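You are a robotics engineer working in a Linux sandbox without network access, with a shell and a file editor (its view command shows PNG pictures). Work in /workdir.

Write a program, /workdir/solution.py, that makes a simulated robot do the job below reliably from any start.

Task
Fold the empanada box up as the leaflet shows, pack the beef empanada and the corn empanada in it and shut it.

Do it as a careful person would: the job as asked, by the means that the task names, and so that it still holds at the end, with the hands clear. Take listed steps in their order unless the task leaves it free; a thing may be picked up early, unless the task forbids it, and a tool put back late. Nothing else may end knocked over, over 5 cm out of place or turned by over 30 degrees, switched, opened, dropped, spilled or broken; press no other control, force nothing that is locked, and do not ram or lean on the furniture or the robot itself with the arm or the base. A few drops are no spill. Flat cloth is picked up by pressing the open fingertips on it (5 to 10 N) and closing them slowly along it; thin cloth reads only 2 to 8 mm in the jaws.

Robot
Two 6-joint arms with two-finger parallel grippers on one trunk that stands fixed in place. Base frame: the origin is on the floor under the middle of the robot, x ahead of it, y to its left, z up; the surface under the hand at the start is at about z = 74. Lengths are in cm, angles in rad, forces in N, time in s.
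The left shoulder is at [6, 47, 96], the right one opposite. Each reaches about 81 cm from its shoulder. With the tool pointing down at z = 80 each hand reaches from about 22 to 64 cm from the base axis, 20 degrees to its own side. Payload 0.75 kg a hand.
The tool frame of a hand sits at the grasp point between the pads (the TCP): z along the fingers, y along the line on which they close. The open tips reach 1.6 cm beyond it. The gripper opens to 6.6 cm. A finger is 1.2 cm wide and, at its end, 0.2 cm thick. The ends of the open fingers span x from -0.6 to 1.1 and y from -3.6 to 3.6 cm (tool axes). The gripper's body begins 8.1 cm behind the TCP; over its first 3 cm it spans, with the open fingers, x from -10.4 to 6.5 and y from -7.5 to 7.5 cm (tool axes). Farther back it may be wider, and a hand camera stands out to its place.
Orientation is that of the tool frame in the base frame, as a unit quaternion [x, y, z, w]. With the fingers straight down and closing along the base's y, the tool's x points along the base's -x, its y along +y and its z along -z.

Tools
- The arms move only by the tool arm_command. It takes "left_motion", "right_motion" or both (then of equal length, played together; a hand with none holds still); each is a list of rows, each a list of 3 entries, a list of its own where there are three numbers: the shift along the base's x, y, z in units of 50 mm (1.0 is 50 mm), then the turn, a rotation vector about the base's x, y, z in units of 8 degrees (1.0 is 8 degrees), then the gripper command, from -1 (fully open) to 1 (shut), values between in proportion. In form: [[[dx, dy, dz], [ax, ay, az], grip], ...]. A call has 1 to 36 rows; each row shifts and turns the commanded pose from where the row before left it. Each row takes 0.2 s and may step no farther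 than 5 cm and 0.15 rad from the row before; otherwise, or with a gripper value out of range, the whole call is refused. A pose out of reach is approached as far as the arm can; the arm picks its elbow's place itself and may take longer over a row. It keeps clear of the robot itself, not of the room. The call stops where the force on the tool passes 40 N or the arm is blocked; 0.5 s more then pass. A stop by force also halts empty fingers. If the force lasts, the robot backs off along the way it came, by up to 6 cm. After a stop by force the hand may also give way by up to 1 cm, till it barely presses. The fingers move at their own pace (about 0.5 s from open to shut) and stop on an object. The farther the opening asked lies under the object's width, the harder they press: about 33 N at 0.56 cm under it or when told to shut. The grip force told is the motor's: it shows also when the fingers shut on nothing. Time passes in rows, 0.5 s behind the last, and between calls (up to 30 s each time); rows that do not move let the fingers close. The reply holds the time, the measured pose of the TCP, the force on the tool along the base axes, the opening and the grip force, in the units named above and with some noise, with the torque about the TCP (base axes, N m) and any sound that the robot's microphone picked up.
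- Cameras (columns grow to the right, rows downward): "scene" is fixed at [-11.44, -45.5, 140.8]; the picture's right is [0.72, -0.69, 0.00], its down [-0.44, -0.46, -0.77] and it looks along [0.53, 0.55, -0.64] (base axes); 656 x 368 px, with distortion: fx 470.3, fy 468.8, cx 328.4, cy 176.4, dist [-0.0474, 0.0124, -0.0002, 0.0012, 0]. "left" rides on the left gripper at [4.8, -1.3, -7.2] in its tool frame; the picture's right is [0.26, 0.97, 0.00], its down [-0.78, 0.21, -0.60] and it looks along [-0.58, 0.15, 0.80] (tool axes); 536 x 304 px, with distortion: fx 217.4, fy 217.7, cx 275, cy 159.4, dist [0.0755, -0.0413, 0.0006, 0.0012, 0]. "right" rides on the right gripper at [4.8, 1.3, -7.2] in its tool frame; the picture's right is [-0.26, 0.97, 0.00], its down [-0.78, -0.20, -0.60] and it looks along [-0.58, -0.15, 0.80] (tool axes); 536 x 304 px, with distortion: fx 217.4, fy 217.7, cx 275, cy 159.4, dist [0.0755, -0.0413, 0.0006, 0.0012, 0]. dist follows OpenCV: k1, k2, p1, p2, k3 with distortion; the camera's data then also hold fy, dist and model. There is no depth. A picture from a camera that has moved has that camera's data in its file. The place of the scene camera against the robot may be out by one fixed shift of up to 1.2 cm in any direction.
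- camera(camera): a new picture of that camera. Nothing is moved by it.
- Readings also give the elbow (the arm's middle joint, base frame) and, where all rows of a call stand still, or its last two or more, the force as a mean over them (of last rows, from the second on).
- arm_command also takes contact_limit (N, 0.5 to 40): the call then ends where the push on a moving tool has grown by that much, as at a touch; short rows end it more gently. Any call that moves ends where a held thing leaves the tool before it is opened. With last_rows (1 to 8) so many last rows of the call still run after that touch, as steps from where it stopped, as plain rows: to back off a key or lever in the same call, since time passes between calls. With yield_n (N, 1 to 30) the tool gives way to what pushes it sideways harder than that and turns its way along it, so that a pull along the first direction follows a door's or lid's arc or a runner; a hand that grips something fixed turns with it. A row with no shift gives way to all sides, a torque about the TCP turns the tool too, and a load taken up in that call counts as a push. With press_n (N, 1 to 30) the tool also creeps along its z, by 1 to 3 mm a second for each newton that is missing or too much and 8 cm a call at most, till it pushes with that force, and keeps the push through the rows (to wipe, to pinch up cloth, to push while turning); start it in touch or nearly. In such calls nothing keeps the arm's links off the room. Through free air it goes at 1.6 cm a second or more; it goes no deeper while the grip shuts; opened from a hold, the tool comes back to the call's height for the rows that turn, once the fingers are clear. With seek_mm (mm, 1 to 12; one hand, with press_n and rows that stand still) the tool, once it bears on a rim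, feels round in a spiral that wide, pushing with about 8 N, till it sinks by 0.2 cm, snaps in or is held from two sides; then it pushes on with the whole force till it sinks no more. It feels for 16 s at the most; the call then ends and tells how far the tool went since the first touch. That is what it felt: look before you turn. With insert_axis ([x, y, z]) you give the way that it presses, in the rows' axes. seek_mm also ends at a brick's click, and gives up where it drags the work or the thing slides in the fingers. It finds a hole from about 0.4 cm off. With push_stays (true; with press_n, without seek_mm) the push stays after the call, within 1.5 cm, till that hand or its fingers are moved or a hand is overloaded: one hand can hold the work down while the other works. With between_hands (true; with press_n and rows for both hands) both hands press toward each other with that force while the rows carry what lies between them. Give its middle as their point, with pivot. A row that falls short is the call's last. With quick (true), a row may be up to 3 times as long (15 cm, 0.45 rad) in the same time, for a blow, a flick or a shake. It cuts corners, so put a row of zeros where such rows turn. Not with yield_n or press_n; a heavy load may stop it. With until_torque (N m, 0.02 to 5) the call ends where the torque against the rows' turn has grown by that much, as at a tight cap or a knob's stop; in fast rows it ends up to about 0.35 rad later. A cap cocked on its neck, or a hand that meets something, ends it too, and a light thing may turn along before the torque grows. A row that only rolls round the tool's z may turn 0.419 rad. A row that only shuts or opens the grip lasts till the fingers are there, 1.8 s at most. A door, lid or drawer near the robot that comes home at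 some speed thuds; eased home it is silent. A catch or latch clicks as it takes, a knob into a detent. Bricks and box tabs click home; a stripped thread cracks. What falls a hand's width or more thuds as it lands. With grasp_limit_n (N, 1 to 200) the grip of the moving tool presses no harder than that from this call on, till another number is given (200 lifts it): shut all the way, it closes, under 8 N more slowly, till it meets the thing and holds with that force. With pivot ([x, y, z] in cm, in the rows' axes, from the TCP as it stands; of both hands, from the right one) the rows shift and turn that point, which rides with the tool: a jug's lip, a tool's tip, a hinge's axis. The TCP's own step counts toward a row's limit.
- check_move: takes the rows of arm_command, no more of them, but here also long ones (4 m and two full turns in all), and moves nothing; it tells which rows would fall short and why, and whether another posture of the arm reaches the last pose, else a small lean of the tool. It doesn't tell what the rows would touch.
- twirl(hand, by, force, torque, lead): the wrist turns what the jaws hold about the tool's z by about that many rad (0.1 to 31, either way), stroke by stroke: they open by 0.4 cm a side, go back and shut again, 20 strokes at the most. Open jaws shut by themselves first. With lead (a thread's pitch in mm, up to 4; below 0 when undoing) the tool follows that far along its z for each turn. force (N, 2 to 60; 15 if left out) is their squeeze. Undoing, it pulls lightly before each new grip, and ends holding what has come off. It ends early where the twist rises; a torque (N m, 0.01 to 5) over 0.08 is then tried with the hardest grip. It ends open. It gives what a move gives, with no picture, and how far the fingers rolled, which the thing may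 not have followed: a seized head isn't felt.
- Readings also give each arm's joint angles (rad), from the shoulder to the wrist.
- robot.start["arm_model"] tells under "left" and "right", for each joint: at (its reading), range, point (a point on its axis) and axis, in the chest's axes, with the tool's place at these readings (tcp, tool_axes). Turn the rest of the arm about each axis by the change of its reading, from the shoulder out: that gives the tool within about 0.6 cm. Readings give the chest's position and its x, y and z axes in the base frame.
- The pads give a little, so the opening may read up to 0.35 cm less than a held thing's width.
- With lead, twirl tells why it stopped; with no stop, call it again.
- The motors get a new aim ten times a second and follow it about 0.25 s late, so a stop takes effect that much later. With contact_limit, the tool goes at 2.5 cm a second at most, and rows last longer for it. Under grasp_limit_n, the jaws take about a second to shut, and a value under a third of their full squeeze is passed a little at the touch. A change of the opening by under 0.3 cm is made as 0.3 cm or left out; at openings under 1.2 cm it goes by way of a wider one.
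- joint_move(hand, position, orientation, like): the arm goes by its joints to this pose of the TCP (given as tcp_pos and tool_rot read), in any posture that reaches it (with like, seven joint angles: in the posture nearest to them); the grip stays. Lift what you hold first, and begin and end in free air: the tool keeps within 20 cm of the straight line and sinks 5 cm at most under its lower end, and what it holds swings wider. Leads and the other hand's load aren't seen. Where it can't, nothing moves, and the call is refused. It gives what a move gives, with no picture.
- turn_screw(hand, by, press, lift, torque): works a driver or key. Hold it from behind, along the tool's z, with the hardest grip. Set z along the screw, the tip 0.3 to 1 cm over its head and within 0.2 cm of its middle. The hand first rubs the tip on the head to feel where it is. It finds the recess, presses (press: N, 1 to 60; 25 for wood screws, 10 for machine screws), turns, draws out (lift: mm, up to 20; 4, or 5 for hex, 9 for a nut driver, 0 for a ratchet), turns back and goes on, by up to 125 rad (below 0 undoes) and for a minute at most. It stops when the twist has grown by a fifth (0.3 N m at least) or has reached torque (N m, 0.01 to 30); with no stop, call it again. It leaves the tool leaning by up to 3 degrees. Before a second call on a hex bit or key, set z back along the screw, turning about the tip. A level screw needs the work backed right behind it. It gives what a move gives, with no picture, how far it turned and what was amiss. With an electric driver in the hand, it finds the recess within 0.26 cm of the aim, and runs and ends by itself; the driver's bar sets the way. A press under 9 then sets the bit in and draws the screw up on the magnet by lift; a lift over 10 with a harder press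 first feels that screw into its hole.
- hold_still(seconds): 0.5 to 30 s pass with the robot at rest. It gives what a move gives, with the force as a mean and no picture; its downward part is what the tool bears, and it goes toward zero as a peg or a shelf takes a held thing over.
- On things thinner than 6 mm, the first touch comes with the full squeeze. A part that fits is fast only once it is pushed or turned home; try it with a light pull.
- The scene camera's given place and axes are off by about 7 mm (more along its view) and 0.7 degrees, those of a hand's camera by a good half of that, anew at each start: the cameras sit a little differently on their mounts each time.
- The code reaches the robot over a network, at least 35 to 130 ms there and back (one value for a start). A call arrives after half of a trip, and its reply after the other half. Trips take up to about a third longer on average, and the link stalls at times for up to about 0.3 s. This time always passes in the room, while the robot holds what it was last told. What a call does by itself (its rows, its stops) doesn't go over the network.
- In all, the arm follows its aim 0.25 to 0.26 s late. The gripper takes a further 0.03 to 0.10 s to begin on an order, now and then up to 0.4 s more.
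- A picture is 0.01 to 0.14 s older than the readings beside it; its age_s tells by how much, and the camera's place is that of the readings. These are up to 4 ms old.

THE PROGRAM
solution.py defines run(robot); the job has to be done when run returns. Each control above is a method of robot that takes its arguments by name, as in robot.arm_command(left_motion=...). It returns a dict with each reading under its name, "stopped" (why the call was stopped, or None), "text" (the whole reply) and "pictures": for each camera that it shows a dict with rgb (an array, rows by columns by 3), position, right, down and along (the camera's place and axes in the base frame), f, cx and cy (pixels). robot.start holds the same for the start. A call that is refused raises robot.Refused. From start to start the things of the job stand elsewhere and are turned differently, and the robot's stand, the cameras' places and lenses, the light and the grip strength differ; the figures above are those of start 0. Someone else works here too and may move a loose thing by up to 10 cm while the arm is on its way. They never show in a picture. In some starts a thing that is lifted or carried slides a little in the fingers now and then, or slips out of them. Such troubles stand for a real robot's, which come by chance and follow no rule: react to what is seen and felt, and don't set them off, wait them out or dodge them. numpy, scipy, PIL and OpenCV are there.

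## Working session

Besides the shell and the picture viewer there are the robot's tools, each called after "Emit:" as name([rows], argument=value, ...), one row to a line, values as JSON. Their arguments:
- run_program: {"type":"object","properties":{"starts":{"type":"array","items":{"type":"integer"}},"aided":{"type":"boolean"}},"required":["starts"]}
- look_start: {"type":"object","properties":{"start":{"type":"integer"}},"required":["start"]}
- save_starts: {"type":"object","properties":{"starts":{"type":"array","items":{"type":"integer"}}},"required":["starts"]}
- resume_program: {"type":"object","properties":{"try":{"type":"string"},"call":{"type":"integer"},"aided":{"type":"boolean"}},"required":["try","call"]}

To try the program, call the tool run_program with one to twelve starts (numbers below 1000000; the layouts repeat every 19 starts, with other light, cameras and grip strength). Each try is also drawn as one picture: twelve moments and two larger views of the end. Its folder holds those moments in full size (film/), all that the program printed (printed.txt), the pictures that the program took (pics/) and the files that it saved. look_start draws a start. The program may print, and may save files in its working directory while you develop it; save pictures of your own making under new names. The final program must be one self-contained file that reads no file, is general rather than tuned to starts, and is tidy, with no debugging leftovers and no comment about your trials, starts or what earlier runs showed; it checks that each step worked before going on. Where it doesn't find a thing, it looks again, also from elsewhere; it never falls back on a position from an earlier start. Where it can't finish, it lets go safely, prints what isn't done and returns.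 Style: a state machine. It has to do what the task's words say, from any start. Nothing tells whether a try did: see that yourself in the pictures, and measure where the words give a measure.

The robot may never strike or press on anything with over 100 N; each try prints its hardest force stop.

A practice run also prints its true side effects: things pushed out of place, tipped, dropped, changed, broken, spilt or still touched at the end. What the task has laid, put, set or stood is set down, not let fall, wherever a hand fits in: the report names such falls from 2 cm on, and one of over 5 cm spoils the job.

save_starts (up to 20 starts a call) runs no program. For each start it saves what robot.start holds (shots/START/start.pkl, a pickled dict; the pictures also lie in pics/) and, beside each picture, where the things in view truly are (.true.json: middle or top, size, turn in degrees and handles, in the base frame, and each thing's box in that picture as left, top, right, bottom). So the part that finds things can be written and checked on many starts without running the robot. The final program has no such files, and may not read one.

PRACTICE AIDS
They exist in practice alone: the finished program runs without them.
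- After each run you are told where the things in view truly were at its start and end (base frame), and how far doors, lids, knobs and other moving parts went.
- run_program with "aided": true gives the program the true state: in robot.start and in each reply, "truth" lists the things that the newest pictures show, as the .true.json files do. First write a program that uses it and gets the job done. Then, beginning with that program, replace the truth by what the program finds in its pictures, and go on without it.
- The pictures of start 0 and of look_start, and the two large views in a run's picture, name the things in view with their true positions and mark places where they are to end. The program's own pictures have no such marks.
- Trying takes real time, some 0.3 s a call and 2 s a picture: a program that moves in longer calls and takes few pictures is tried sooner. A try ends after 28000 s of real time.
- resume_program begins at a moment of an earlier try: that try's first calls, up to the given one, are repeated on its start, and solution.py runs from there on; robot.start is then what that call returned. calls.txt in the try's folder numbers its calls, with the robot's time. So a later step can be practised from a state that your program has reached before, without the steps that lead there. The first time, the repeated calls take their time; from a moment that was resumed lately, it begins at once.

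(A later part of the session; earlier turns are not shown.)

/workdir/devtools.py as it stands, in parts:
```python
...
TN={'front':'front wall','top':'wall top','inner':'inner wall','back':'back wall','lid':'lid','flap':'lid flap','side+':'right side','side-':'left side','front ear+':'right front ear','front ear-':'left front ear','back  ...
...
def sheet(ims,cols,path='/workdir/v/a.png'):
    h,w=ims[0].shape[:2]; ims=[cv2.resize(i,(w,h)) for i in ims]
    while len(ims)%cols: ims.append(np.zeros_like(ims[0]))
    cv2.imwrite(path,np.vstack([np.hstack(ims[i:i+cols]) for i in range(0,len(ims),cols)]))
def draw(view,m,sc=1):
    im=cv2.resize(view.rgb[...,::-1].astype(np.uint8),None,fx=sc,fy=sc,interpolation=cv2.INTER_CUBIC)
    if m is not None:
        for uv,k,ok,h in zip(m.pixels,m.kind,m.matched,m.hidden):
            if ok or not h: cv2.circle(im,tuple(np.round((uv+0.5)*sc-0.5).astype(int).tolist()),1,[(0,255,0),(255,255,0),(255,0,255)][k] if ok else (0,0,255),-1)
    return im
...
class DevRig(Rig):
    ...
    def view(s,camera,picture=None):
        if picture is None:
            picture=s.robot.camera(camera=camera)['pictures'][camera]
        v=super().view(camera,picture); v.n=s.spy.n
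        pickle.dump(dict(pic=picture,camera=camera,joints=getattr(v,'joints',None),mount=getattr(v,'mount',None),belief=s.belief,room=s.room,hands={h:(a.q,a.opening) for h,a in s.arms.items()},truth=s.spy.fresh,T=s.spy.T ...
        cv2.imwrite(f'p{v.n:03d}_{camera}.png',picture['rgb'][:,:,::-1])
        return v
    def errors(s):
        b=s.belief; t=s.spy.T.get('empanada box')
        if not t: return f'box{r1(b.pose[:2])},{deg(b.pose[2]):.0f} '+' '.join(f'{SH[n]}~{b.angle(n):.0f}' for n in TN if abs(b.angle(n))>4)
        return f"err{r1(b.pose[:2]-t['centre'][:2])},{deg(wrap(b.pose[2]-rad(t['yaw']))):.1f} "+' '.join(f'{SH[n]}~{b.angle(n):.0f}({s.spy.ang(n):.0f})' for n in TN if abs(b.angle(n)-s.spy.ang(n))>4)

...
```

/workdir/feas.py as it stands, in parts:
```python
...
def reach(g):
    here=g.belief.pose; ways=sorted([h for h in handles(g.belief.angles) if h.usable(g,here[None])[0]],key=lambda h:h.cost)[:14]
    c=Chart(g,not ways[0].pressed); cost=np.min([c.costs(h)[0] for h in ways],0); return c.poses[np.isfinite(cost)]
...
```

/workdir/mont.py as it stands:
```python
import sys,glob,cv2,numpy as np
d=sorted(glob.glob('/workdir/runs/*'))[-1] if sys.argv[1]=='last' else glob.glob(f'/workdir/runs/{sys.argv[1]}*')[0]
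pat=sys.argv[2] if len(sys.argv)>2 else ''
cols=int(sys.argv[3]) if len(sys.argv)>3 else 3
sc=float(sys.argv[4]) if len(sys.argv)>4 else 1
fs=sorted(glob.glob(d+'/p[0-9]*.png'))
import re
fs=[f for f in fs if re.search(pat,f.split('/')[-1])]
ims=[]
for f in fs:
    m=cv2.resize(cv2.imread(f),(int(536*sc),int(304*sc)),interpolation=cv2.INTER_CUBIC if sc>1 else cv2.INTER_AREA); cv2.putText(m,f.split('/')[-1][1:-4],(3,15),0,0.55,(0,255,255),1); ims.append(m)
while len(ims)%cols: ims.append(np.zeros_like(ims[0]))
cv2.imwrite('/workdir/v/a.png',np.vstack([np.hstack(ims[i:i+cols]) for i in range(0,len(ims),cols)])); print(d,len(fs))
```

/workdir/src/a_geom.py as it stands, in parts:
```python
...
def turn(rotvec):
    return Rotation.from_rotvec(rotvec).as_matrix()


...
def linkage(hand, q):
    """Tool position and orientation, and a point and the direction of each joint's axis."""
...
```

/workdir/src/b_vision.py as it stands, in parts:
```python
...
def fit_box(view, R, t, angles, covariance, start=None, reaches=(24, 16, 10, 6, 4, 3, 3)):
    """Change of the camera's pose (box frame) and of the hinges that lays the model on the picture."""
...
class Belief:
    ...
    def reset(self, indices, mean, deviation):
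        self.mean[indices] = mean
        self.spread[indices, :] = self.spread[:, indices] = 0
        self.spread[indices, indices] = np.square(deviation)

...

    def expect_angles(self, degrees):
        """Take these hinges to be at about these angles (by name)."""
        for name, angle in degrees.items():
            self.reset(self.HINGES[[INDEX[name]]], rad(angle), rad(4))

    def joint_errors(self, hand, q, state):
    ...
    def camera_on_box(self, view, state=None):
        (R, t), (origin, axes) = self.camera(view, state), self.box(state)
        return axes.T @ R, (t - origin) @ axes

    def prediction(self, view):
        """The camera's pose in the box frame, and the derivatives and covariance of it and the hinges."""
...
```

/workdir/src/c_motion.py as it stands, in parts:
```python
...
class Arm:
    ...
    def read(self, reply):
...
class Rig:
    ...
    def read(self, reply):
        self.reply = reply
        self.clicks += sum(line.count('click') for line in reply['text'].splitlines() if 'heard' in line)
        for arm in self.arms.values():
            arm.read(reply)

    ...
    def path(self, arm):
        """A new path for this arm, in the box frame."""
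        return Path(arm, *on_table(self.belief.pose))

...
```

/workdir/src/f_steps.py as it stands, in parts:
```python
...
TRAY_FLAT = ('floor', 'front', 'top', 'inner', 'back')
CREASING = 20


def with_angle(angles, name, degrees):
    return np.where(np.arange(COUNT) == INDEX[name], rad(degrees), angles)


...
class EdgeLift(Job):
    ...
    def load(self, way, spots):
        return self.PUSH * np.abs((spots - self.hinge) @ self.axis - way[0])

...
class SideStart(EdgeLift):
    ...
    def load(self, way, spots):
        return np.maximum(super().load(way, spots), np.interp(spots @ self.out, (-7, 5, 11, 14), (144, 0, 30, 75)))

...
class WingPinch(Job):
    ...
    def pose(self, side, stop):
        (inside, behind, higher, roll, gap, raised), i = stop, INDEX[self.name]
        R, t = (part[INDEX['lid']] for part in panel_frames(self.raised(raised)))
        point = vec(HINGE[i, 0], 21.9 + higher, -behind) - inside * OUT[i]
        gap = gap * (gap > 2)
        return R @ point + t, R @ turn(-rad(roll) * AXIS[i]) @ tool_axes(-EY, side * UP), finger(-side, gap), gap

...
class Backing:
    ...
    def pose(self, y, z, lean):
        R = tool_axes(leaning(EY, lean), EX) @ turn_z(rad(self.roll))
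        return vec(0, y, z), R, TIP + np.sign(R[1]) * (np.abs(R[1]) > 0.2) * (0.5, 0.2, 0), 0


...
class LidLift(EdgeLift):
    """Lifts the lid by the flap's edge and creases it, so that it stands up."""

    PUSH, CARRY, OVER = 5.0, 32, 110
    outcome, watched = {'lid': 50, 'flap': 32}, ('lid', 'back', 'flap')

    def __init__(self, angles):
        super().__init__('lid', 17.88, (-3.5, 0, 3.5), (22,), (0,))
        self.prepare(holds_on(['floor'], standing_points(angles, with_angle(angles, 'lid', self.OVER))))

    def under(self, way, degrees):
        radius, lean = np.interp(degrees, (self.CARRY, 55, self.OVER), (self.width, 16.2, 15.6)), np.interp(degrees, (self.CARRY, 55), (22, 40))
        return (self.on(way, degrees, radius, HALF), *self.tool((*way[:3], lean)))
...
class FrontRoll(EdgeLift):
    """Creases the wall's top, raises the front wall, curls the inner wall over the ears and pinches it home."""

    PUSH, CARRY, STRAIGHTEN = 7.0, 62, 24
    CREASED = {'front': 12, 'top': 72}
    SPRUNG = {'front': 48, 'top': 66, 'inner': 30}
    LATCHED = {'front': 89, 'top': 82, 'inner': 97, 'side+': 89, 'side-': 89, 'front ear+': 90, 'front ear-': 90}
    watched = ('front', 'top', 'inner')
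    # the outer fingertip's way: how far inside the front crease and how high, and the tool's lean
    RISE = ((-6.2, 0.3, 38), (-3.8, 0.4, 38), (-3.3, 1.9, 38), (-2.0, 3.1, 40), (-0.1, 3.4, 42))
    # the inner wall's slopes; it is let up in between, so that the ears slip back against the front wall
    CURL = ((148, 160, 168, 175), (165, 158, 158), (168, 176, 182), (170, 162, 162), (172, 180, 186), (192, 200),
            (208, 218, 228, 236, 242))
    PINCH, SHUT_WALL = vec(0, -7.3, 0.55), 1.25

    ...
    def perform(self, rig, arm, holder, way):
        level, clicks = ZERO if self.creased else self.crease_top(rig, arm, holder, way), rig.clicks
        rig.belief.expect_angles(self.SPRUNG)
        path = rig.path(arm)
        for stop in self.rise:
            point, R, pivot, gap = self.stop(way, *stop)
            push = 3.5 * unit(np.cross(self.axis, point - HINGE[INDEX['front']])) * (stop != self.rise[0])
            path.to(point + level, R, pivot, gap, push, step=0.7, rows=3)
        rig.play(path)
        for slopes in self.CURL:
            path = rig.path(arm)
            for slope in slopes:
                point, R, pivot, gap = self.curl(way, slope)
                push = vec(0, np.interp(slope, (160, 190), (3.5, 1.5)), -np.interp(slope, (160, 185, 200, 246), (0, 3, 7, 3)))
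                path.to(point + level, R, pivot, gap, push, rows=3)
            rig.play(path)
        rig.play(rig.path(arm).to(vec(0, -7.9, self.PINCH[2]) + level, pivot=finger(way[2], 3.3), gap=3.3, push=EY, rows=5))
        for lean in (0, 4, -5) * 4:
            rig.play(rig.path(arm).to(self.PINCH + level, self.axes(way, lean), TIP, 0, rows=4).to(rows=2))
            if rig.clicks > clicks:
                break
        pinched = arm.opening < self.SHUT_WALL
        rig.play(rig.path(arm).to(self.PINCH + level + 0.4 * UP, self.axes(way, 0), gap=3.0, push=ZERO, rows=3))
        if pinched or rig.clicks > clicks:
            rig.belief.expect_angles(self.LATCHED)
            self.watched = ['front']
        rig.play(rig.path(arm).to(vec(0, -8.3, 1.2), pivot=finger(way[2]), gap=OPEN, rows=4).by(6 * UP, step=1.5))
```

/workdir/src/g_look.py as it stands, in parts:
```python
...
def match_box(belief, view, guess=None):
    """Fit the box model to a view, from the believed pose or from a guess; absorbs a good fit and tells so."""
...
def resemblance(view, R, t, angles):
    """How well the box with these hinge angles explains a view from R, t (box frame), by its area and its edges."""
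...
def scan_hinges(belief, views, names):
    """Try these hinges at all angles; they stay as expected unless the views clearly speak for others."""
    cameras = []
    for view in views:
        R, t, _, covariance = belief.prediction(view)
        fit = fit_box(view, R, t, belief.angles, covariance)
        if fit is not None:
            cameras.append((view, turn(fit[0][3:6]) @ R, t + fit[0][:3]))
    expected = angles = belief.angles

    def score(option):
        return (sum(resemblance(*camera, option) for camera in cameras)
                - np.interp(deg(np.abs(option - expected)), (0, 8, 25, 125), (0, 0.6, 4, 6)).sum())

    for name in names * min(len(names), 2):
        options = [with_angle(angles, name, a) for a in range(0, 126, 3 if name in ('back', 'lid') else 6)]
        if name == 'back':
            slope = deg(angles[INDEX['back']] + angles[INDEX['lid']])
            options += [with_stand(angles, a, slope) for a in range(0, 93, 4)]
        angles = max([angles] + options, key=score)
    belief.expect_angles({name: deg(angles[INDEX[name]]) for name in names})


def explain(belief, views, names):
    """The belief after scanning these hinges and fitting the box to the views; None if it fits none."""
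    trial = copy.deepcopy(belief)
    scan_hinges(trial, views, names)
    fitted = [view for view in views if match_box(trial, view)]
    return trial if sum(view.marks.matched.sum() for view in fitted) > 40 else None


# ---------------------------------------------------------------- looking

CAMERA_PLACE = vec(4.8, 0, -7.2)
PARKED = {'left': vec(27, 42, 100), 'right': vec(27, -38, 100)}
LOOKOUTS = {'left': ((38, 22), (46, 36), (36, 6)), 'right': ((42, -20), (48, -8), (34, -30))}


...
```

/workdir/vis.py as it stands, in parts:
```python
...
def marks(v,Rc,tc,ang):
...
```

```bash
cd /workdir && sed -n '1,/== 267/p' runs/058_start7/log.txt | grep -v ' fit . ok' | cut -c1-170 | tail -22; sed -n '/== 267/,/== 366/p' runs/058_start7/log.txt | grep  'INSPECT\|JOB\|!!\|MOVE' | cut -c1-150; python3 mont.py 058 'p(265|266|267|264|263)' 2 1.1
```

```text
238 JUMP left [-0.001, -0.008, 0.017, -0.002, -0.014, 0.002]
239 JUMP right [-0.005, -0.001, -0.007, 0.004, 0.006, -0.006]
== 240 lid t=797 wall=233 cpu=1
MOVE left grip [-8.2, 3.5, 1.8] to [34.3, 17.3],209 in 5
243 CHECK_BOX err[0.1, -0.7],-0.1  | 32.6,21.9,-180 F=89 T=83 I=96 S+=89 S-=89 Ef+=90 Ef-=90 Eb+=91 Eb-=90 cpu0
244 move_box |l e[-0.02,-0.04,0.03] 0.7 F[-1,1,6] o0.19/33 | 32.6,21.9,-180 
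245 move_box |l e[-0.11,0.02,0.06] 0.3 F[-6,3,2] o0.18/33 | 34.2,17.9,-150 
246 move_box |l e[0,0,-0.03] 0.1 F[1,-1,-3] | 34.2,17.9,-150 
249 INSPECT err[0.3, -0.3],-0.8 Ef+~85(90) | 34.2,17.9,-150  cpu1
JOB LidLift lid 1.00 right (3.5, 0, -1, 22) hold ([-0.0, -0.8], -18) at [34.5, 17.6],209 cpu4
251 CHECK_BOX err[0.1, -0.5],-0.8 Ef+~85(90) | 34.2,17.9,-150  cpu0
252 run |l e[-0.04,-0.36,-0.11] 0.7 F[-2,-3,28] | 34.0,18.1,-151 
254 CHECK_BOX err[0.1, -0.7],0.2 Ef+~85(90) | 34.0,18.1,-151 T=84 I=95 cpu0
255 touch_down |r e[0.13,0.02,-0.09] 0.2 F[4,-0,7] | 34.0,18.1,-151 
257 lift_edge |r e[0.1,-0,0.29] 0.6 F[2,7,0] |l e[-0.06,-0.36,-0.12] 0.6 F[-1,-2,29] | 34.0,18.1,-151 B=6 L=23 Fl=3.8
258 perform |r e[-0.26,1.9,0.48] 1.5 F[12,9,10] |l e[-0.1,-0.37,-0.13] 0.8 F[0,-3,24] | 34.1,18.1,-150 B=0 L=49 Fl=5.8
259 perform |r e[-0.15,0.14,0.13] 0.4 F[11,5,-0] | 34.1,18.2,-150 B=8 L=101 Fl=2.1
260 wait 34.1,18.1,-150 L=102 Fl=2.0
261 perform |r e[-0.01,0.1,0.04] 0.3 F[1,1,-3] | 34.1,18.1,-150 B=0 L=55 Fl=1.5
263 run |l e[-0.05,-0.16,-0.04] 0.2 F[0,-1,-3] | 34.1,18.2,-150 L=54
267 INSPECT err[0.1, -0.5],-0.2 L~50(54) Fl~31(2) Ef+~84(90) | 34.1,18.2,-150  cpu5
== 267 lid t=891 wall=403 cpu=10
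MOVE left grip [8.2, 3.5, 1.8] to [38.7, 21.7],180 in 4
276 INSPECT err[0.1, -0.7],0.5 Fl~31(2) Ef+~84(90) | 38.5,22.4,-180  cpu1
JOB WingTwist wing+ 1.00 right (33, -1) hold ([-0.0, 2.1], 5) at [38.6, 21.7],181 cpu3
291 INSPECT err[0.2, -0.7],0.1 Fl~31(-1) Ef+~84(90) | 38.5,22.4,-180  cpu3
JOB WingPinch wing+ 1.00 right 1 hold ([3.3, 2.1], 5) at [38.7, 21.7],180 cpu0
309 INSPECT err[0.1, -0.5],-0.2 Fl~31(1) Ef+~83(90) | 38.5,22.3,-178  cpu3
MOVE left grip [8.2, 3.5, 1.8] to [35.6, 21.8],162 in 3
318 INSPECT err[0.3, -0.8],-0.6 Fl~30(1) Ef+~83(90) | 35.7,22.5,163  cpu1
JOB WingTwist wing- 1.00 right (33, 1) hold ([-0.0, 2.1], 5) at [36.0, 21.7],162 cpu3
333 INSPECT err[-0.0, -0.6],-1.0 L~43(52) Fl~29(1) Ef+~83(90) | 35.7,22.5,163  cpu3
MOVE left grip [8.2, 3.5, 1.8] to [38.7, 23.9],182 in 3
342 INSPECT err[0.4, -0.5],-0.0 T~80(84) L~44(52) Fl~29(1) Ef+~83(90) | 38.5,24.4,-178  cpu1
JOB WingPinch wing- 1.00 right 1 hold ([-0.0, 2.1], 5) at [38.9, 23.9],182 cpu3
!! wings: Moved the box is not where it was @ wings do run call check_box
350 INSPECT err[0.1, -0.6],-0.3 T~80(84) L~47(52) Fl~29(1) Ef+~83(90) | 38.5,24.4,-178  cpu3
JOB WingPinch wing- 0.80 right -1 hold ([-0.0, 2.1], 5) at [38.6, 23.8],182 cpu0
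366 INSPECT err[0.1, -0.7],-0.1 T~80(84) L~40(49) Fl~28(1) Ef+~83(90) | 38.6,24.3,-179  cpu3
/workdir/runs/058_start7 2
```

View /workdir/v/a.png

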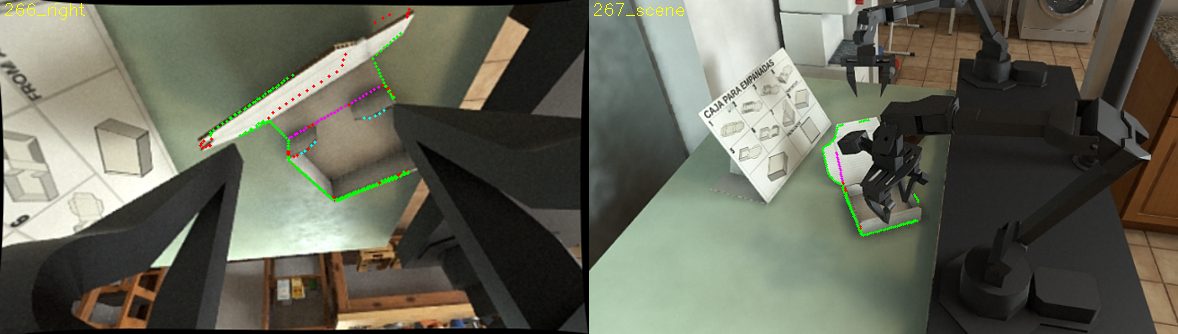

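```bash
cd /workdir && cat > offl.py <<'E'
"rebuild saved views offline"
import sys; sys.path.insert(0,'/workdir')
from devtools import *
def saved(run,n):
    d=pickle.load(open(glob.glob(f'/workdir/runs/{run}*/v{n:03d}_*.pkl')[0],'rb'))
    g=Rig.__new__(Rig); g.belief,g.room=d['belief'],d['room']; g.arms={h:Arm(h,g.belief) for h in SIGN}; g.left,g.right=g.arms['left'],g.arms['right']
    for h,(q,o) in d['hands'].items():
        a=g.arms[h]; a.q,a.opening=q,o; a.read_p,a.read_R=linkage(h,q)[:2]
    v=Rig.view(g,d['camera'],d['pic']); v.n=n
    if d['mount'] is not None: v.mount=d['mount']
    g.T=d['T']; return g,v
def true(g,n): return g.T.get('empanada box '+TN[n],{}).get('now',0)
E
python3 - <<'E'
p='/workdir/src/b_vision.py'; s=open(p).read()
s=s.replace('''    def expect_angles(self, degrees):
        """Take these hinges to be at about these angles (by name)."""
        for name, angle in degrees.items():
            self.reset(self.HINGES[[INDEX[name]]], rad(angle), rad(4))
''','''    def expect_angles(self, degrees):
        """Take these hinges (by name) to be at about these angles, or anywhere in these ranges."""
        for name, angle in degrees.items():
            self.reset(self.HINGES[[INDEX[name]]], rad(np.mean(angle)), rad(max(4, np.ptp(angle))))
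''')
open(p,'w').write(s)
p='/workdir/src/g_look.py'; s=open(p).read()
s=s.replace('''    expected = angles = belief.angles

''','''    expected = angles = belief.angles
    sureness = np.minimum(rad(4) / np.sqrt(np.diag(belief.spread)[belief.HINGES]), 1)

''').replace("np.interp(deg(np.abs(option - expected)), (0","np.interp(deg(np.abs(option - expected)) * sureness, (0")
open(p,'w').write(s)
p='/workdir/src/f_steps.py'; s=open(p).read()
s=s.replace("{'lid': 50, 'flap': 32}, ('lid', 'back', 'flap')","{'lid': 52, 'flap': (0, 34)}, ('lid', 'back', 'flap')")
open(p,'w').write(s)
E
cat > /tmp/t.py <<'E'
from offl import *
import os
for ns in ((266,267),(275,276),(290,291),(308,309),(332,333),(365,366)):
    try: gs=[saved('058',n) for n in ns]
    except IndexError: print(ns,'missing'); continue
    g=gs[0][0]; g.belief.expect_angles({'lid':52,'flap':(0,34)}); b=explain(g.belief,[v for _,v in gs],['lid','back','flap'])
    print(ns,[(n,round(b.angle(n)),true(g,n)) for n in ('back','lid','flap')])
E
PYTHONPATH=/workdir python3 /tmp/t.py
```

```text
Traceback (most recent call last):
  File "/tmp/t.py", line 1, in <module>
    from offl import *
  File "/workdir/offl.py", line 3, in <module>
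    from devtools import *
  File "/workdir/devtools.py", line 7, in <module>
    S=load(); globals().update({k:v for k,v in S.__dict__.items() if not k.startswith('__')})
  File "/workdir/devtools.py", line 5, in load
    for f in sorted(glob.glob('/workdir/src/[a-y]_*.py')): exec(compile(open(f).read(),f,'exec'),m.__dict__)
                                                           ~~~~^^^^^^^^^^^^^^^^^^^^^^^^^^^^^^^^^^^^^^^^^^^^^
  File "/workdir/src/a_geom.py", line 5, in <module>
    import cv2
ModuleNotFoundError: No module named 'cv2'
```

```bash
cd /workdir && sed -i '1i import sys; sys.path.insert(0,"/workdir")' /tmp/t.py && python3 /tmp/t.py
```

```text
(266, 267) [('back', 0, -0.0), ('lid', 52, 54.5), ('flap', 13, 1.5)]
(275, 276) [('back', 4, -0.2), ('lid', 50, 53.6), ('flap', 17, 1.5)]
(290, 291) [('back', 2, -0.0), ('lid', 51, 53.5), ('flap', 5, -1.1)]
(308, 309) [('back', 5, -0.0), ('lid', 46, 53.0), ('flap', 16, 1.4)]
(332, 333) [('back', 3, -0.0), ('lid', 48, 51.5), ('flap', 5, 0.9)]
(365, 366) [('back', 6, -0.0), ('lid', 41, 49.4), ('flap', 16, 1.4)]
```

```bash
cd /workdir && sed -n '/^class Marks/,/^def fit_mount/p' src/b_vision.py; cat > /tmp/t.py <<'E'
import sys; sys.path.insert(0,"/workdir")
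from offl import *
ims=[]
for ns in ((266,267),(308,309),(365,366)):
    gs=[saved('058',n) for n in ns]
    g=gs[0][0]; b=g.belief; b.expect_angles({'back':0,'lid':true(g,'lid'),'flap':1})
    for _,v in gs:
        R,t,_,c=b.prediction(v); fit=fit_box(v,R,t,b.angles,c); R,t=turn(fit[0][3:6])@R,t+fit[0][:3]
        print(v.n,[round(resemblance(v,R,t,with_angle(b.angles,'flap',a)),1) for a in range(0,50,6)],r1(deg(fit[0][6:][[4,5,6]])),r1(fit[0][:3]))
        ims.append(draw(v,fit[2]))
sheet(ims,2)
E
python3 /tmp/t.py
```

```text
class Marks:
    """The box's edges that a camera at R, t (box frame) should see, and their derivatives."""

    def __init__(self, view, R, t, angles):
        frames = panel_frames(angles)
        axes = frames[0][EDGE_PANEL]
        points = apply(axes, EDGE_POINT) + frames[1][EDGE_PANEL]
        along, out, normal = apply(axes, EDGE_ALONG), apply(axes, EDGE_OUT), axes[:, :, 2]
        distance, ray = norm(points - t, axis=1), unit(points - t)
        pixel_size = distance / view.focal[0]
        aside = unit(np.cross(ray, along))
        aside *= np.sign((aside * out).sum(1) + 1e-9)[:, None]
        pixels, depth = view.project(points, R, t)
        _, other = first_panel(frames, t, ray, EDGE_PANEL)
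        seen = ((depth > 2) & (pixels > 4).all(1) & (pixels < view.size - 5).all(1)
                & (np.abs((ray * along).sum(1)) < 0.97) & (other > distance - 0.35))
        corner = points + normal * HALF * np.sign((aside * normal).sum(1))[:, None]
        face = points - normal * HALF * np.sign((ray * normal).sum(1))[:, None]
        on_card = first_panel(frames, t, corner + 2.5 * aside * pixel_size[:, None] - t)[0] >= 0
        outline = seen & ~on_card
        cut = (seen & on_card & (EDGE_HINGE < 0) & (-(ray * out).sum(1) * 2 * HALF > 1.2 * pixel_size)
               & (points[:, 2] > 0.6))
        crease = (seen & on_card & (EDGE_HINGE == EDGE_PANEL) & (np.abs(angles[EDGE_PANEL]) < 0.12)
                  & (np.abs((ray * normal).sum(1)) > 0.3) & ~MOVED_BY[EDGE_PANEL, INDEX['front']])
        chosen = np.concatenate([np.flatnonzero(mask) for mask in (outline, cut, crease)])
        points = np.concatenate([corner[outline], points[cut], face[crease]])
        self.kind = np.repeat([OUTLINE_EDGE, CUT_EDGE, CREASE], [outline.sum(), cut.sum(), crease.sum()])
        self.panel = EDGE_PANEL[chosen]
        self.pixels, self.normal, gain = view.edge_geometry(points, along[chosen], aside[chosen], R, t)
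        pivots, hinge_axes = apply(frames[0], HINGE) + frames[1], apply(frames[0], AXIS)
        by_hinge = np.einsum('nk,njk->nj', gain, np.cross(hinge_axes, points[:, None] - pivots))
        self.jacobian = np.column_stack([-gain, -np.cross(points - t, gain), by_hinge * MOVED_BY[self.panel]])
        self.view = view

    def responses(self, reach):
        """How well each mark's kind of edge shows at each offset along its normal, and where it is hidden."""
        view, pad = self.view, 6
        steps = np.arange(-reach - pad, reach + pad + 1)
        tangent = self.normal[:, ::-1] * [1, -1]
        pixels = (self.pixels[:, None, None] + steps[:, None, None] * self.normal[:, None, None]
                  + vec(-2, 0, 2)[:, None] * tangent[:, None, None])
        values = view.sample(view.features, pixels)
        dark = ~(values[..., 1].min(2) > view.dark - 0.7 * (self.kind == CUT_EDGE)[:, None])
        pink, light, brown = np.moveaxis(np.nan_to_num(values.mean(2)), -1, 0)

        def at(profile, *offsets):
            return np.mean([profile[:, pad + k:profile.shape[1] - pad + k] for k in offsets], 0)

        def cardlike(pinkness):
            return np.clip((pinkness - view.split) / 0.03 + 0.5, 0, 1)

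        outline = ((at(pink, -1, -2) - at(pink, 1, 2)) / 0.05
                   * cardlike(at(pink, -2, -3)) * (1 - cardlike(at(pink, 3, 4))))
        cut = ((at(brown, -1, 0, 0, 1) - np.maximum(at(brown, 4), at(brown, -4))) / 0.06
               + np.clip((np.minimum(at(light, 4), at(light, -4)) - at(light, -1, 0, 0, 1)) / 0.25, 0, 1))
        crease = ((np.minimum(at(light, 4, 5), at(light, -4, -5)) - at(light, -1, 0, 0, 1)) / 0.03
                  * cardlike(at(pink, 0)))
        hidden = at(dark, -5, -3, 3, 5) > 0
        return np.choose(self.kind[:, None], [outline, cut, crease]) * ~hidden, hidden

    def search(self, reach):
        """Find each mark's edge within `reach` pixels; sets its offset and weight."""
        response, hidden = self.responses(reach + 1)
        steps, middle = np.arange(-reach, reach + 1), response[:, 1:-1]
        peak = (middle >= response[:, :-2]) & (middle > response[:, 2:]) & (middle > 0.6)
        score = peak * (np.minimum(middle, 1.5) * np.exp(-1.4 * (steps / reach)**2) + 0.01 * middle)
        best, n = score.argmax(1), np.arange(len(score))
        a, b, c = (response[n, best + k] for k in range(3))
        self.offset = (steps[best] + 0.5 * (a - c) / np.minimum(a - 2 * b + c, -1e-6)
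                       - 0.9 * (self.kind == OUTLINE_EDGE))
        self.weight = (score[n, best] > 0) * np.clip(b / 1.5, 0, 1) * vec(1, 0.7, 0.7)[self.kind]
        self.hidden = hidden[:, reach + 1]


def robust_step(jacobian, offset, weight, scale, prior_information, prior_offset):
    """One robust least-squares step, and the information that the measurements carry."""
    step = np.zeros(jacobian.shape[1])
    for width in (2, 1, 1, 1, 1):
        w = weight / (1 + ((offset - jacobian @ step) / (scale * width))**2) / (2 * scale)**2
        information = jacobian.T @ (jacobian * w[:, None])
        step = np.linalg.solve(information + prior_information,
                               jacobian.T @ (w * offset) - prior_information @ prior_offset)
    return step, information


def fit_box(view, R, t, angles, covariance, start=None, reaches=(24, 16, 10, 6, 4, 3, 3)):
    """Change of the camera's pose (box frame) and of the hinges that lays the model on the picture."""
    prior = np.linalg.inv(covariance)
    change = np.zeros(len(prior)) if start is None else start.copy()
    for reach in reaches:
        marks = Marks(view, turn(change[3:6]) @ R, t + change[:3], angles + change[6:])
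        if len(marks.kind) < 10:
            return None
        marks.search(reach)
        step, information = robust_step(marks.jacobian, marks.offset, marks.weight, max(0.7, reach / 5),
                                        prior, change)
        change += step
    marks.matched = (marks.weight > 0) & (np.abs(marks.offset - marks.jacobian @ step) < 1.8)
    return change, np.linalg.inv(information + prior), marks


def fit_mount(view, R, t):
266 [np.float64(379.7), np.float64(344.9), np.float64(329.0), np.float64(330.2), np.float64(316.1), np.float64(311.3), np.float64(307.6), np.float64(304.1), np.float64(299.9)] [-1.8, 2.1, -1.7] [0.6, 0.1, 0.0]
267 [np.float64(185.6), np.float64(185.4), np.float64(184.8), np.float64(183.7), np.float64(182.3), np.float64(181.0), np.float64(178.9), np.float64(176.8), np.float64(174.5)] [1.6, -1.9, -0.1] [-0.8, 0.6, 0.0]
308 [np.float64(652.4), np.float64(648.5), np.float64(639.7), np.float64(632.0), np.float64(625.7), np.float64(618.1), np.float64(609.5), np.float64(601.3), np.float64(591.2)] [0.3, -0.7, 2.1] [0.2, -0.6, 0.0]
309 [np.float64(303.9), np.float64(304.0), np.float64(303.9), np.float64(303.5), np.float64(302.6), np.float64(301.2), np.float64(299.6), np.float64(297.8), np.float64(294.8)] [2.4, -2.2, -0.2] [-2.0, -1.0, 0.0]
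365 [np.float64(516.4), np.float64(508.7), np.float64(496.9), np.float64(491.5), np.float64(486.0), np.float64(480.0), np.float64(473.9), np.float64(467.2), np.float64(460.7)] [-0.0, -0.5, 0.5] [-0.1, -0.3, 0.0]
366 [np.float64(284.3), np.float64(284.5), np.float64(284.6), np.float64(284.4), np.float64(283.8), np.float64(282.7), np.float64(281.5), np.float64(279.9), np.float64(277.3)] [2.9, -1.9, -0.5] [1.9, 0.4, 0.0]
```

View /workdir/v/a.png

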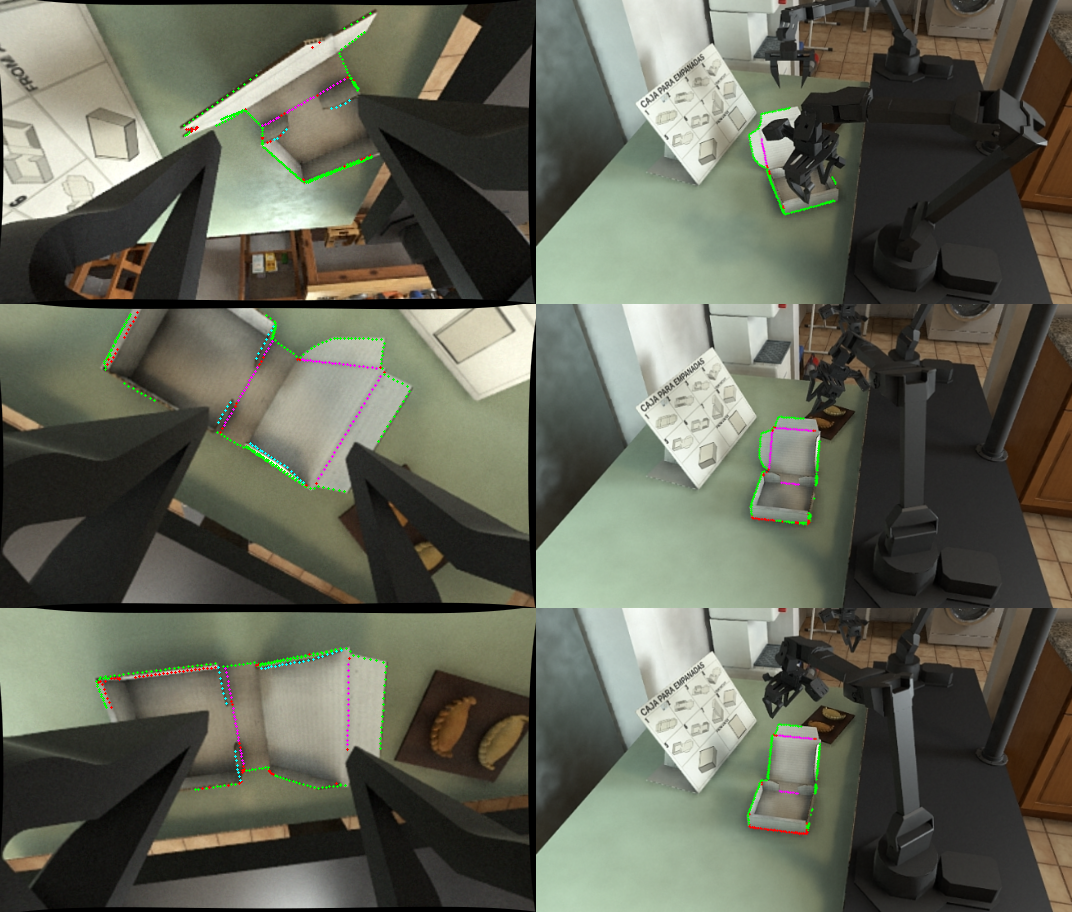

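```bash
cd /workdir && python3 - <<'E'
p='/workdir/src/b_vision.py'; s=open(p).read()
s=s.replace('''    def expect_angles(self, degrees):
        """Take these hinges (by name) to be at about these angles, or anywhere in these ranges."""
        for name, angle in degrees.items():
            self.reset(self.HINGES[[INDEX[name]]], rad(np.mean(angle)), rad(max(4, np.ptp(angle))))
''','''    def expect_angles(self, degrees, deviation=4):
        """Take these hinges to be at about these angles (by name)."""
        for name, angle in degrees.items():
            self.reset(self.HINGES[[INDEX[name]]], rad(angle), rad(deviation if angle else 1))
''')
open(p,'w').write(s)
p='/workdir/src/g_look.py'; s=open(p).read()
s=s.replace('''    sureness = np.minimum(rad(4) / np.sqrt(np.diag(belief.spread)[belief.HINGES]), 1)
''','').replace(" * sureness","")
a=s.index('def explain('); b=s.index('# ---------------------------------------------------------------- looking')
s=s[:a]+'''def explain(belief, views, names):
    """The belief after scanning these hinges and fitting the box to the views; None if it fits none."""
    best, most = None, -np.inf
    for guess in [{'flap': angle} for angle in LIFTED_FLAP] if 'flap' in names else [{}]:
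        trial = copy.deepcopy(belief)
        trial.expect_angles(guess)
        scan_hinges(trial, views, names)
        if sum(view.marks.matched.sum() for view in views if match_box(trial, view)) > 40:
            score = sum(resemblance(view, *trial.camera_on_box(view), trial.angles) for view in views)
            best, most = (trial, score) if score > most else (best, most)
    return best


'''+s[b:]
open(p,'w').write(s)
p='/workdir/src/f_steps.py'; s=open(p).read()
s=s.replace("{'lid': 52, 'flap': (0, 34)}, ('lid', 'back', 'flap')","{'lid': 52}, ('lid', 'back', 'flap')")
s=s.replace("CREASING = 20\n","CREASING = 20\nLIFTED_FLAP = (1, 32)  # lifting the lid leaves its flap straight or buckled\n")
s=s.replace("LATCHED = {'front': 89, 'top': 82, 'inner': 97,","LATCHED = {'front': 89, 'top': 84, 'inner': 96,")
s=s.replace("rig.belief.expect_angles(self.LATCHED)","rig.belief.expect_angles(self.LATCHED, 0.5)")
open(p,'w').write(s)
E
cat > /tmp/t.py <<'E'
import sys; sys.path.insert(0,"/workdir")
from offl import *
for run,ns in [('058',n) for n in ((266,267),(275,276),(290,291),(308,309),(332,333),(365,366))]:
    gs=[saved(run,n) for n in ns]
    g=gs[0][0]; g.belief.expect_angles(FrontRoll.LATCHED,.5); g.belief.expect_angles({'lid':52,'flap':0,'back':0}); b=explain(g.belief,[v for _,v in gs],['lid','back','flap'])
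    print(ns,[(n,round(b.angle(n)),true(g,n)) for n in ('back','lid','flap')],r1(b.pose[:2]-g.T['empanada box']['centre'][:2]))
E
python3 /tmp/t.py
```

```text
(266, 267) [('back', 0, -0.0), ('lid', 52, 54.5), ('flap', 14, 1.5)] [0.0, -0.5]
(275, 276) [('back', 0, -0.2), ('lid', 56, 53.6), ('flap', 1, 1.5)] [0.1, -0.8]
(290, 291) [('back', 0, -0.0), ('lid', 53, 53.5), ('flap', 1, -1.1)] [0.1, -0.7]
(308, 309) [('back', 3, -0.0), ('lid', 49, 53.0), ('flap', 9, 1.4)] [0.1, -0.6]
(332, 333) [('back', 0, -0.0), ('lid', 51, 51.5), ('flap', 0, 0.9)] [0.1, -0.5]
(365, 366) [('back', 1, -0.0), ('lid', 48, 49.4), ('flap', 4, 1.4)] [0.1, -0.6]
```

```bash
cd /workdir && python3 - <<'E'
p='/workdir/src/g_look.py'; s=open(p).read()
s=s.replace("cameras.append((view, turn(fit[0][3:6]) @ R, t + fit[0][:3]))","cameras.append((view, turn(fit[0][3:6]) @ R, t + fit[0][:3], fit[0][6:]))")
s=s.replace("sum(resemblance(*camera, option) for camera in cameras)","sum(resemblance(view, R, t, option + change) for view, R, t, change in cameras)")
open(p,'w').write(s)
E
python3 /tmp/t.py; grep -h INSPECT runs/056_start*/log.txt | cut -c1-130 | grep '~' | head -30
```

```text
(266, 267) [('back', 0, -0.0), ('lid', 52, 54.5), ('flap', 14, 1.5)] [0.0, -0.5]
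(275, 276) [('back', 0, -0.2), ('lid', 54, 53.6), ('flap', 1, 1.5)] [0.1, -0.8]
(290, 291) [('back', 1, -0.0), ('lid', 53, 53.5), ('flap', 1, -1.1)] [0.1, -0.7]
(308, 309) [('back', 3, -0.0), ('lid', 49, 53.0), ('flap', 9, 1.4)] [0.1, -0.6]
(332, 333) [('back', 0, -0.0), ('lid', 51, 51.5), ('flap', 0, 0.9)] [0.1, -0.5]
(365, 366) [('back', 0, -0.0), ('lid', 49, 49.4), ('flap', 1, 1.4)] [0.1, -0.6]
128 INSPECT err[0.3, 0.1],-0.0 Eb+~11(3) | 43.0,17.2,156  cpu2
145 INSPECT err[0.3, 0.1],-0.1 Eb+~10(3) | 43.0,17.3,156  cpu2
163 INSPECT err[0.3, 0.0],-0.1 Eb+~10(3) | 43.1,17.3,156 F=0.5 cpu1
264 INSPECT err[0.8, 0.2],1.0 I~56(61) B~-0(4) Ef+~71(82) Ef-~71(82) | 34.4,21.5,179 T=54 cpu3
272 INSPECT err[0.5, 0.3],0.5 B~-0(4) Ef+~71(82) Ef-~71(82) | 33.5,19.6,-180  cpu1
293 INSPECT err[0.5, 0.4],1.2 T~49(57) I~60(52) B~-0(4) Ef+~71(81) Ef-~71(80) | 33.6,17.5,180  cpu3
310 INSPECT err[0.5, 0.3],1.8 T~48(57) I~58(50) B~-0(5) Ef+~71(81) Ef-~71(80) | 33.7,17.4,179  cpu3
330 INSPECT err[0.4, 0.4],1.6 T~49(57) I~57(49) B~0(5) Ef+~71(81) Ef-~71(80) | 33.8,17.3,179  cpu3
348 INSPECT err[0.6, 0.4],1.4 T~49(57) I~57(49) B~0(5) Ef+~71(81) Ef-~71(80) | 33.8,17.2,179  cpu3
366 INSPECT err[0.5, 0.3],1.3 T~49(57) I~57(49) B~0(5) Ef+~71(81) Ef-~71(80) | 33.9,17.3,179  cpu3
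384 INSPECT err[0.5, 0.3],1.2 T~49(57) I~57(49) B~0(5) Ef+~71(81) Ef-~71(80) | 34.0,17.2,179  cpu3
78 INSPECT err[0.0, -0.5],0.3 Ef-~10(-3) | 40.1,12.9,10  cpu1
86 INSPECT err[0.3, -0.8],-0.1 Ef-~10(-3) | 43.3,19.6,150  cpu1
105 INSPECT err[0.0, -0.7],-0.1 Ef-~9(-3) | 43.6,19.5,151  cpu1
121 INSPECT err[0.1, -0.8],-0.0 Ef-~9(-3) | 44.2,19.6,150  cpu2
138 INSPECT err[0.1, -0.8],-0.8 Ef-~9(-3) | 44.1,19.6,151  cpu2
230 INSPECT err[-0.0, -0.9],-0.1 F~71(48) T~0(73) Ef+~72(77) Ef-~72(81) | 32.4,21.6,-180  cpu7
240 INSPECT err[0.0, -0.6],0.0 Ef+~72(77) Ef-~72(81) | 32.4,21.6,-180  cpu7
266 INSPECT err[-0.1, -0.7],-1.1 F~48(83) T~71(64) S+~79(7) S-~84(7) Ef+~72(88) Ef-~72(88) | 32.5,21.6,-179  cpu25
278 INSPECT err[-0.1, -0.7],-1.1 F~48(83) T~71(64) S+~79(7) S-~84(7) Ef+~72(88) Ef-~72(88) | 32.5,21.6,-179  cpu24
292 INSPECT err[-0.1, -0.7],-1.1 F~48(83) T~71(64) S+~79(7) S-~84(7) Ef+~72(88) Ef-~72(88) | 32.5,21.6,-179  cpu25
304 INSPECT err[-0.1, -0.7],-1.1 F~48(83) T~71(64) S+~79(7) S-~84(7) Ef+~72(88) Ef-~72(88) | 32.5,21.6,-179  cpu24
316 INSPECT err[-0.1, -0.7],-1.1 F~48(83) T~71(64) S+~79(7) S-~84(7) Ef+~72(88) Ef-~72(88) | 32.5,21.6,-179  cpu25
```

```bash
cd /workdir && cat mockall; cat > build.py <<'E'
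import glob,re
DOC='''"""Folds the empanada box as its leaflet shows, packs both empanadas in it and shuts it.

A model of the blank is fitted to the pictures, which also tells the arms' and cameras' errors. For each fold one hand
holds the box while the other works, and the box is moved to where both can reach. After each step the hinges are
looked at, and the step is repeated if it has not come right. `Packer`, at the end, is the state machine.
"""
'''
text=DOC+''.join(open(f).read().rstrip('\n')+'\n' for f in sorted(glob.glob('/workdir/src/[a-y]_*.py')))
open('/workdir/built.py','w').write(text); compile(text,'built.py','exec'); print(len(text.splitlines()),'lines; long:',[i+1 for i,l in enumerate(text.splitlines()) if len(l)>125])
E
python3 build.py; python3 -m pyflakes built.py 2>&1 | head; ./mockall >/dev/null 2>&1; cat /tmp/mockall.txt
```

```text
#!/bin/bash
export OMP_NUM_THREADS=1 OPENBLAS_NUM_THREADS=1; cd /workdir; L=${@:-$(seq 0 18)}
echo $L | tr ' ' '\n' | xargs -P2 -n1 python3 mock.py 2>&1 | sort -n > /tmp/mockall.txt
2488 lines; long: [295, 1181, 1541, 1545, 1654]
python3.13: No module named pyflakes
0 done 1178s 490c 116p cpu49 M Sir1.0 M Fol0.8 M Sir0.9 Fol0.8 Eal1.0 Eal1.0 Eal1.0 M Eal1.0 M Frl0.6 M Lir1.0 M Wir1.0 Wir1.0 M Wir1.0 Wir1.0 M Flr1.0 M Bal1.0 Par1.0 Par1.0 Shl1.0
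1 front 566s 218c 56p cpu34 M Sil0.7 M Fol0.5 M Sil0.6 M Fol0.8 Eal1.0 Eal1.0 Eal1.0 Eal0.9 !! front: Trouble the hands cannot get at the top @ front do choose choose !! front: Trouble the hands cannot get at the top @ front do choose choose
2 done 1130s 478c 110p cpu44 Sir0.8 M For0.9 M Sir1.0 Fol0.8 Eal1.0 Eal1.0 Eal1.0 M Eal1.0 M Frl0.7 M Lir1.0 Wir0.7 Wir1.0 M Wir1.0 Wir1.0 M Flr1.0 M Bal1.0 Par1.0 Par1.0 Shl1.0
3 front 555s 214c 55p cpu34 M Sir0.3 M Sil0.2 M Fol0.8 M Fol0.8 Eal1.0 Eal0.9 Eal0.7 M Eal1.0 !! front: Trouble the hands cannot get at the top @ front do choose choose !! front: Trouble the hands cannot get at the top @ front do choose choose
4 done 1176s 487c 113p cpu52 Sir1.0 M Fol0.8 M M Sir0.9 M Fol0.4 Eal1.0 Eal0.9 Eal0.9 Eal0.7 M Frl0.6 Lir0.8 M Wir1.0 Wir1.0 M Wir1.0 Wir1.0 M Flr0.9 M Bal1.0 Par1.0 Par0.6 Shl0.5
5 done 1128s 464c 113p cpu42 M Sir0.9 M Sir0.9 M Fol0.5 M Fol0.8 Eal1.0 Eal1.0 Eal1.0 Eal1.0 M Frl0.7 Lir1.0 M Wir1.0 Wir1.0 M Wir1.0 Wir1.0 M Flr1.0 Bar1.0 M Par1.0 Par0.7 Shl1.0
6 done 1176s 437c 104p cpu39 M Sil0.7 M Fol0.8 M Sil0.7 M Fol0.6 Eal0.9 Eal0.9 Eal0.8 Eal0.7 M Frr0.6 M Lil1.0 Wil1.0 Wil1.0 Wil1.0 Wil0.6 Fll1.0 Bal1.0 Par0.9 Par0.8 Shl1.0
7 done 1149s 458c 110p cpu47 Sil0.8 Fol1.0 M Sir1.0 M Fol0.8 Eal1.0 Eal1.0 Eal1.0 Eal1.0 M Frl0.6 M Lir1.0 M Wir1.0 Wir1.0 M Wir1.0 Wir0.9 M Flr1.0 M Bal1.0 Par1.0 Par1.0 Shl0.8
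8 done 1146s 452c 107p cpu43 Sil0.5 Fol0.8 M Sir1.0 M Fol0.5 Eal1.0 Eal1.0 Eal1.0 Eal0.6 M Frl0.7 M Lir1.0 Wir1.0 Wir1.0 M Wir1.0 Wir1.0 M Flr1.0 M Bal1.0 Par1.0 Par0.9 Shl1.0
9 done 1139s 458c 110p cpu42 M Sir1.0 M Sir0.9 Fol0.8 M Fol0.8 Eal1.0 Eal1.0 Eal1.0 Eal1.0 M Frl0.7 Lir1.0 M Wir1.0 Wir1.0 M Wir1.0 Wir1.0 M Flr1.0 M Bal1.0 Par1.0 Par1.0 Shl0.9
10 pack 1075s 451c 110p cpu46 M Sir1.0 M Fol0.8 M Sil0.7 M Fol0.8 Eal1.0 Eal1.0 Eal0.9 Eal0.9 M Frl0.6 Lir1.0 M Wir1.0 Wir1.0 M Wir1.0 Wir1.0 M Flr1.0 Bar1.0 M Par1.0 Par1.0 !! pack: NoWay no free way for the right hand @ pack do run take travel Par1.0 !! pack: NoWay no free way for the right hand @ pack do run take travel
11 done 1172s 484c 116p cpu55 M Sil0.6 M Fol0.8 M Sil0.7 M Fol0.8 Eal1.0 Eal1.0 Eal1.0 Eal0.9 M Frl0.4 M Lir0.4 M Wir1.0 Wir1.0 M Wir1.0 Wir1.0 M Flr1.0 M Bal1.0 Par1.0 Par1.0 Shl0.5
12 done 1162s 483c 116p cpu48 M Sir1.0 M For1.0 M Sir1.0 Fol0.8 Eal1.0 Eal1.0 Eal1.0 M Eal1.0 M Frl0.6 M Lir1.0 M Wir1.0 Wir1.0 M Wir1.0 Wir1.0 M Flr1.0 Bar0.6 M Par1.0 Par0.8 Shl1.0
13 done 1151s 465c 110p cpu45 M Sir0.7 M Sir0.6 Fol0.8 M Fol0.8 Eal1.0 Eal1.0 Eal1.0 Eal0.9 M Frl0.6 M Lir1.0 Wir0.7 Wir1.0 M Wir1.0 Wir1.0 M Flr1.0 M Bal1.0 Par1.0 Par1.0 Shl0.9
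14 done 1167s 478c 113p cpu52 M Sil0.7 Fol0.8 M Sir1.0 Fol0.8 Eal1.0 Eal1.0 Eal1.0 M Eal1.0 M Frl0.6 M Lir1.0 M Wir1.0 Wir1.0 M Wir1.0 Wir1.0 M Flr1.0 M Bal1.0 Par1.0 Par1.0 Shl0.8
15 pack 1055s 426c 104p cpu49 Sil0.7 Sil0.7 M Fol0.9 M Fol0.8 Eal1.0 Eal1.0 Eal1.0 Eal1.0 M Frl0.6 Lir1.0 M Wir1.0 Wir1.0 M Wir1.0 Wir1.0 M Flr1.0 Bar0.8 M Par1.0 Par0.6 !! pack: NoWay no free way for the right hand @ pack do run take travel Par0.6 !! pack: NoWay no free way for the right hand @ pack do run take travel
16 done 1157s 458c 110p cpu48 M Sir1.0 M Sil0.9 Fol0.9 M Fol0.8 Eal1.0 Eal1.0 Eal1.0 Eal1.0 M Frl0.7 M Lir1.0 Wir1.0 Wir1.0 M Wir1.0 Wir1.0 M Flr1.0 M Bal1.0 Par1.0 Par1.0 Shl1.0
17 done 1118s 454c 109p cpu54 M Sir1.0 M For1.0 M Sil0.7 M Fol0.8 Eal1.0 Eal1.0 Eal0.9 Eal0.5 M Frl0.7 Lir1.0 M Wir1.0 Wir1.0 M Wir1.0 Wir0.9 M Flr1.0 M Bal1.0 Par1.0 Par1.0 Shl0.9
18 done 1160s 481c 116p cpu53 M Sir0.9 M Sir1.0 M Fol1.0 M Fol0.8 Eal1.0 Eal1.0 Eal1.0 M Eal1.0 M Frl0.7 M Lir1.0 Wir1.0 Wir1.0 M Wir1.0 Wir1.0 M Flr1.0 M Bal1.0 Par1.0 Par1.0 Shl1.0
```

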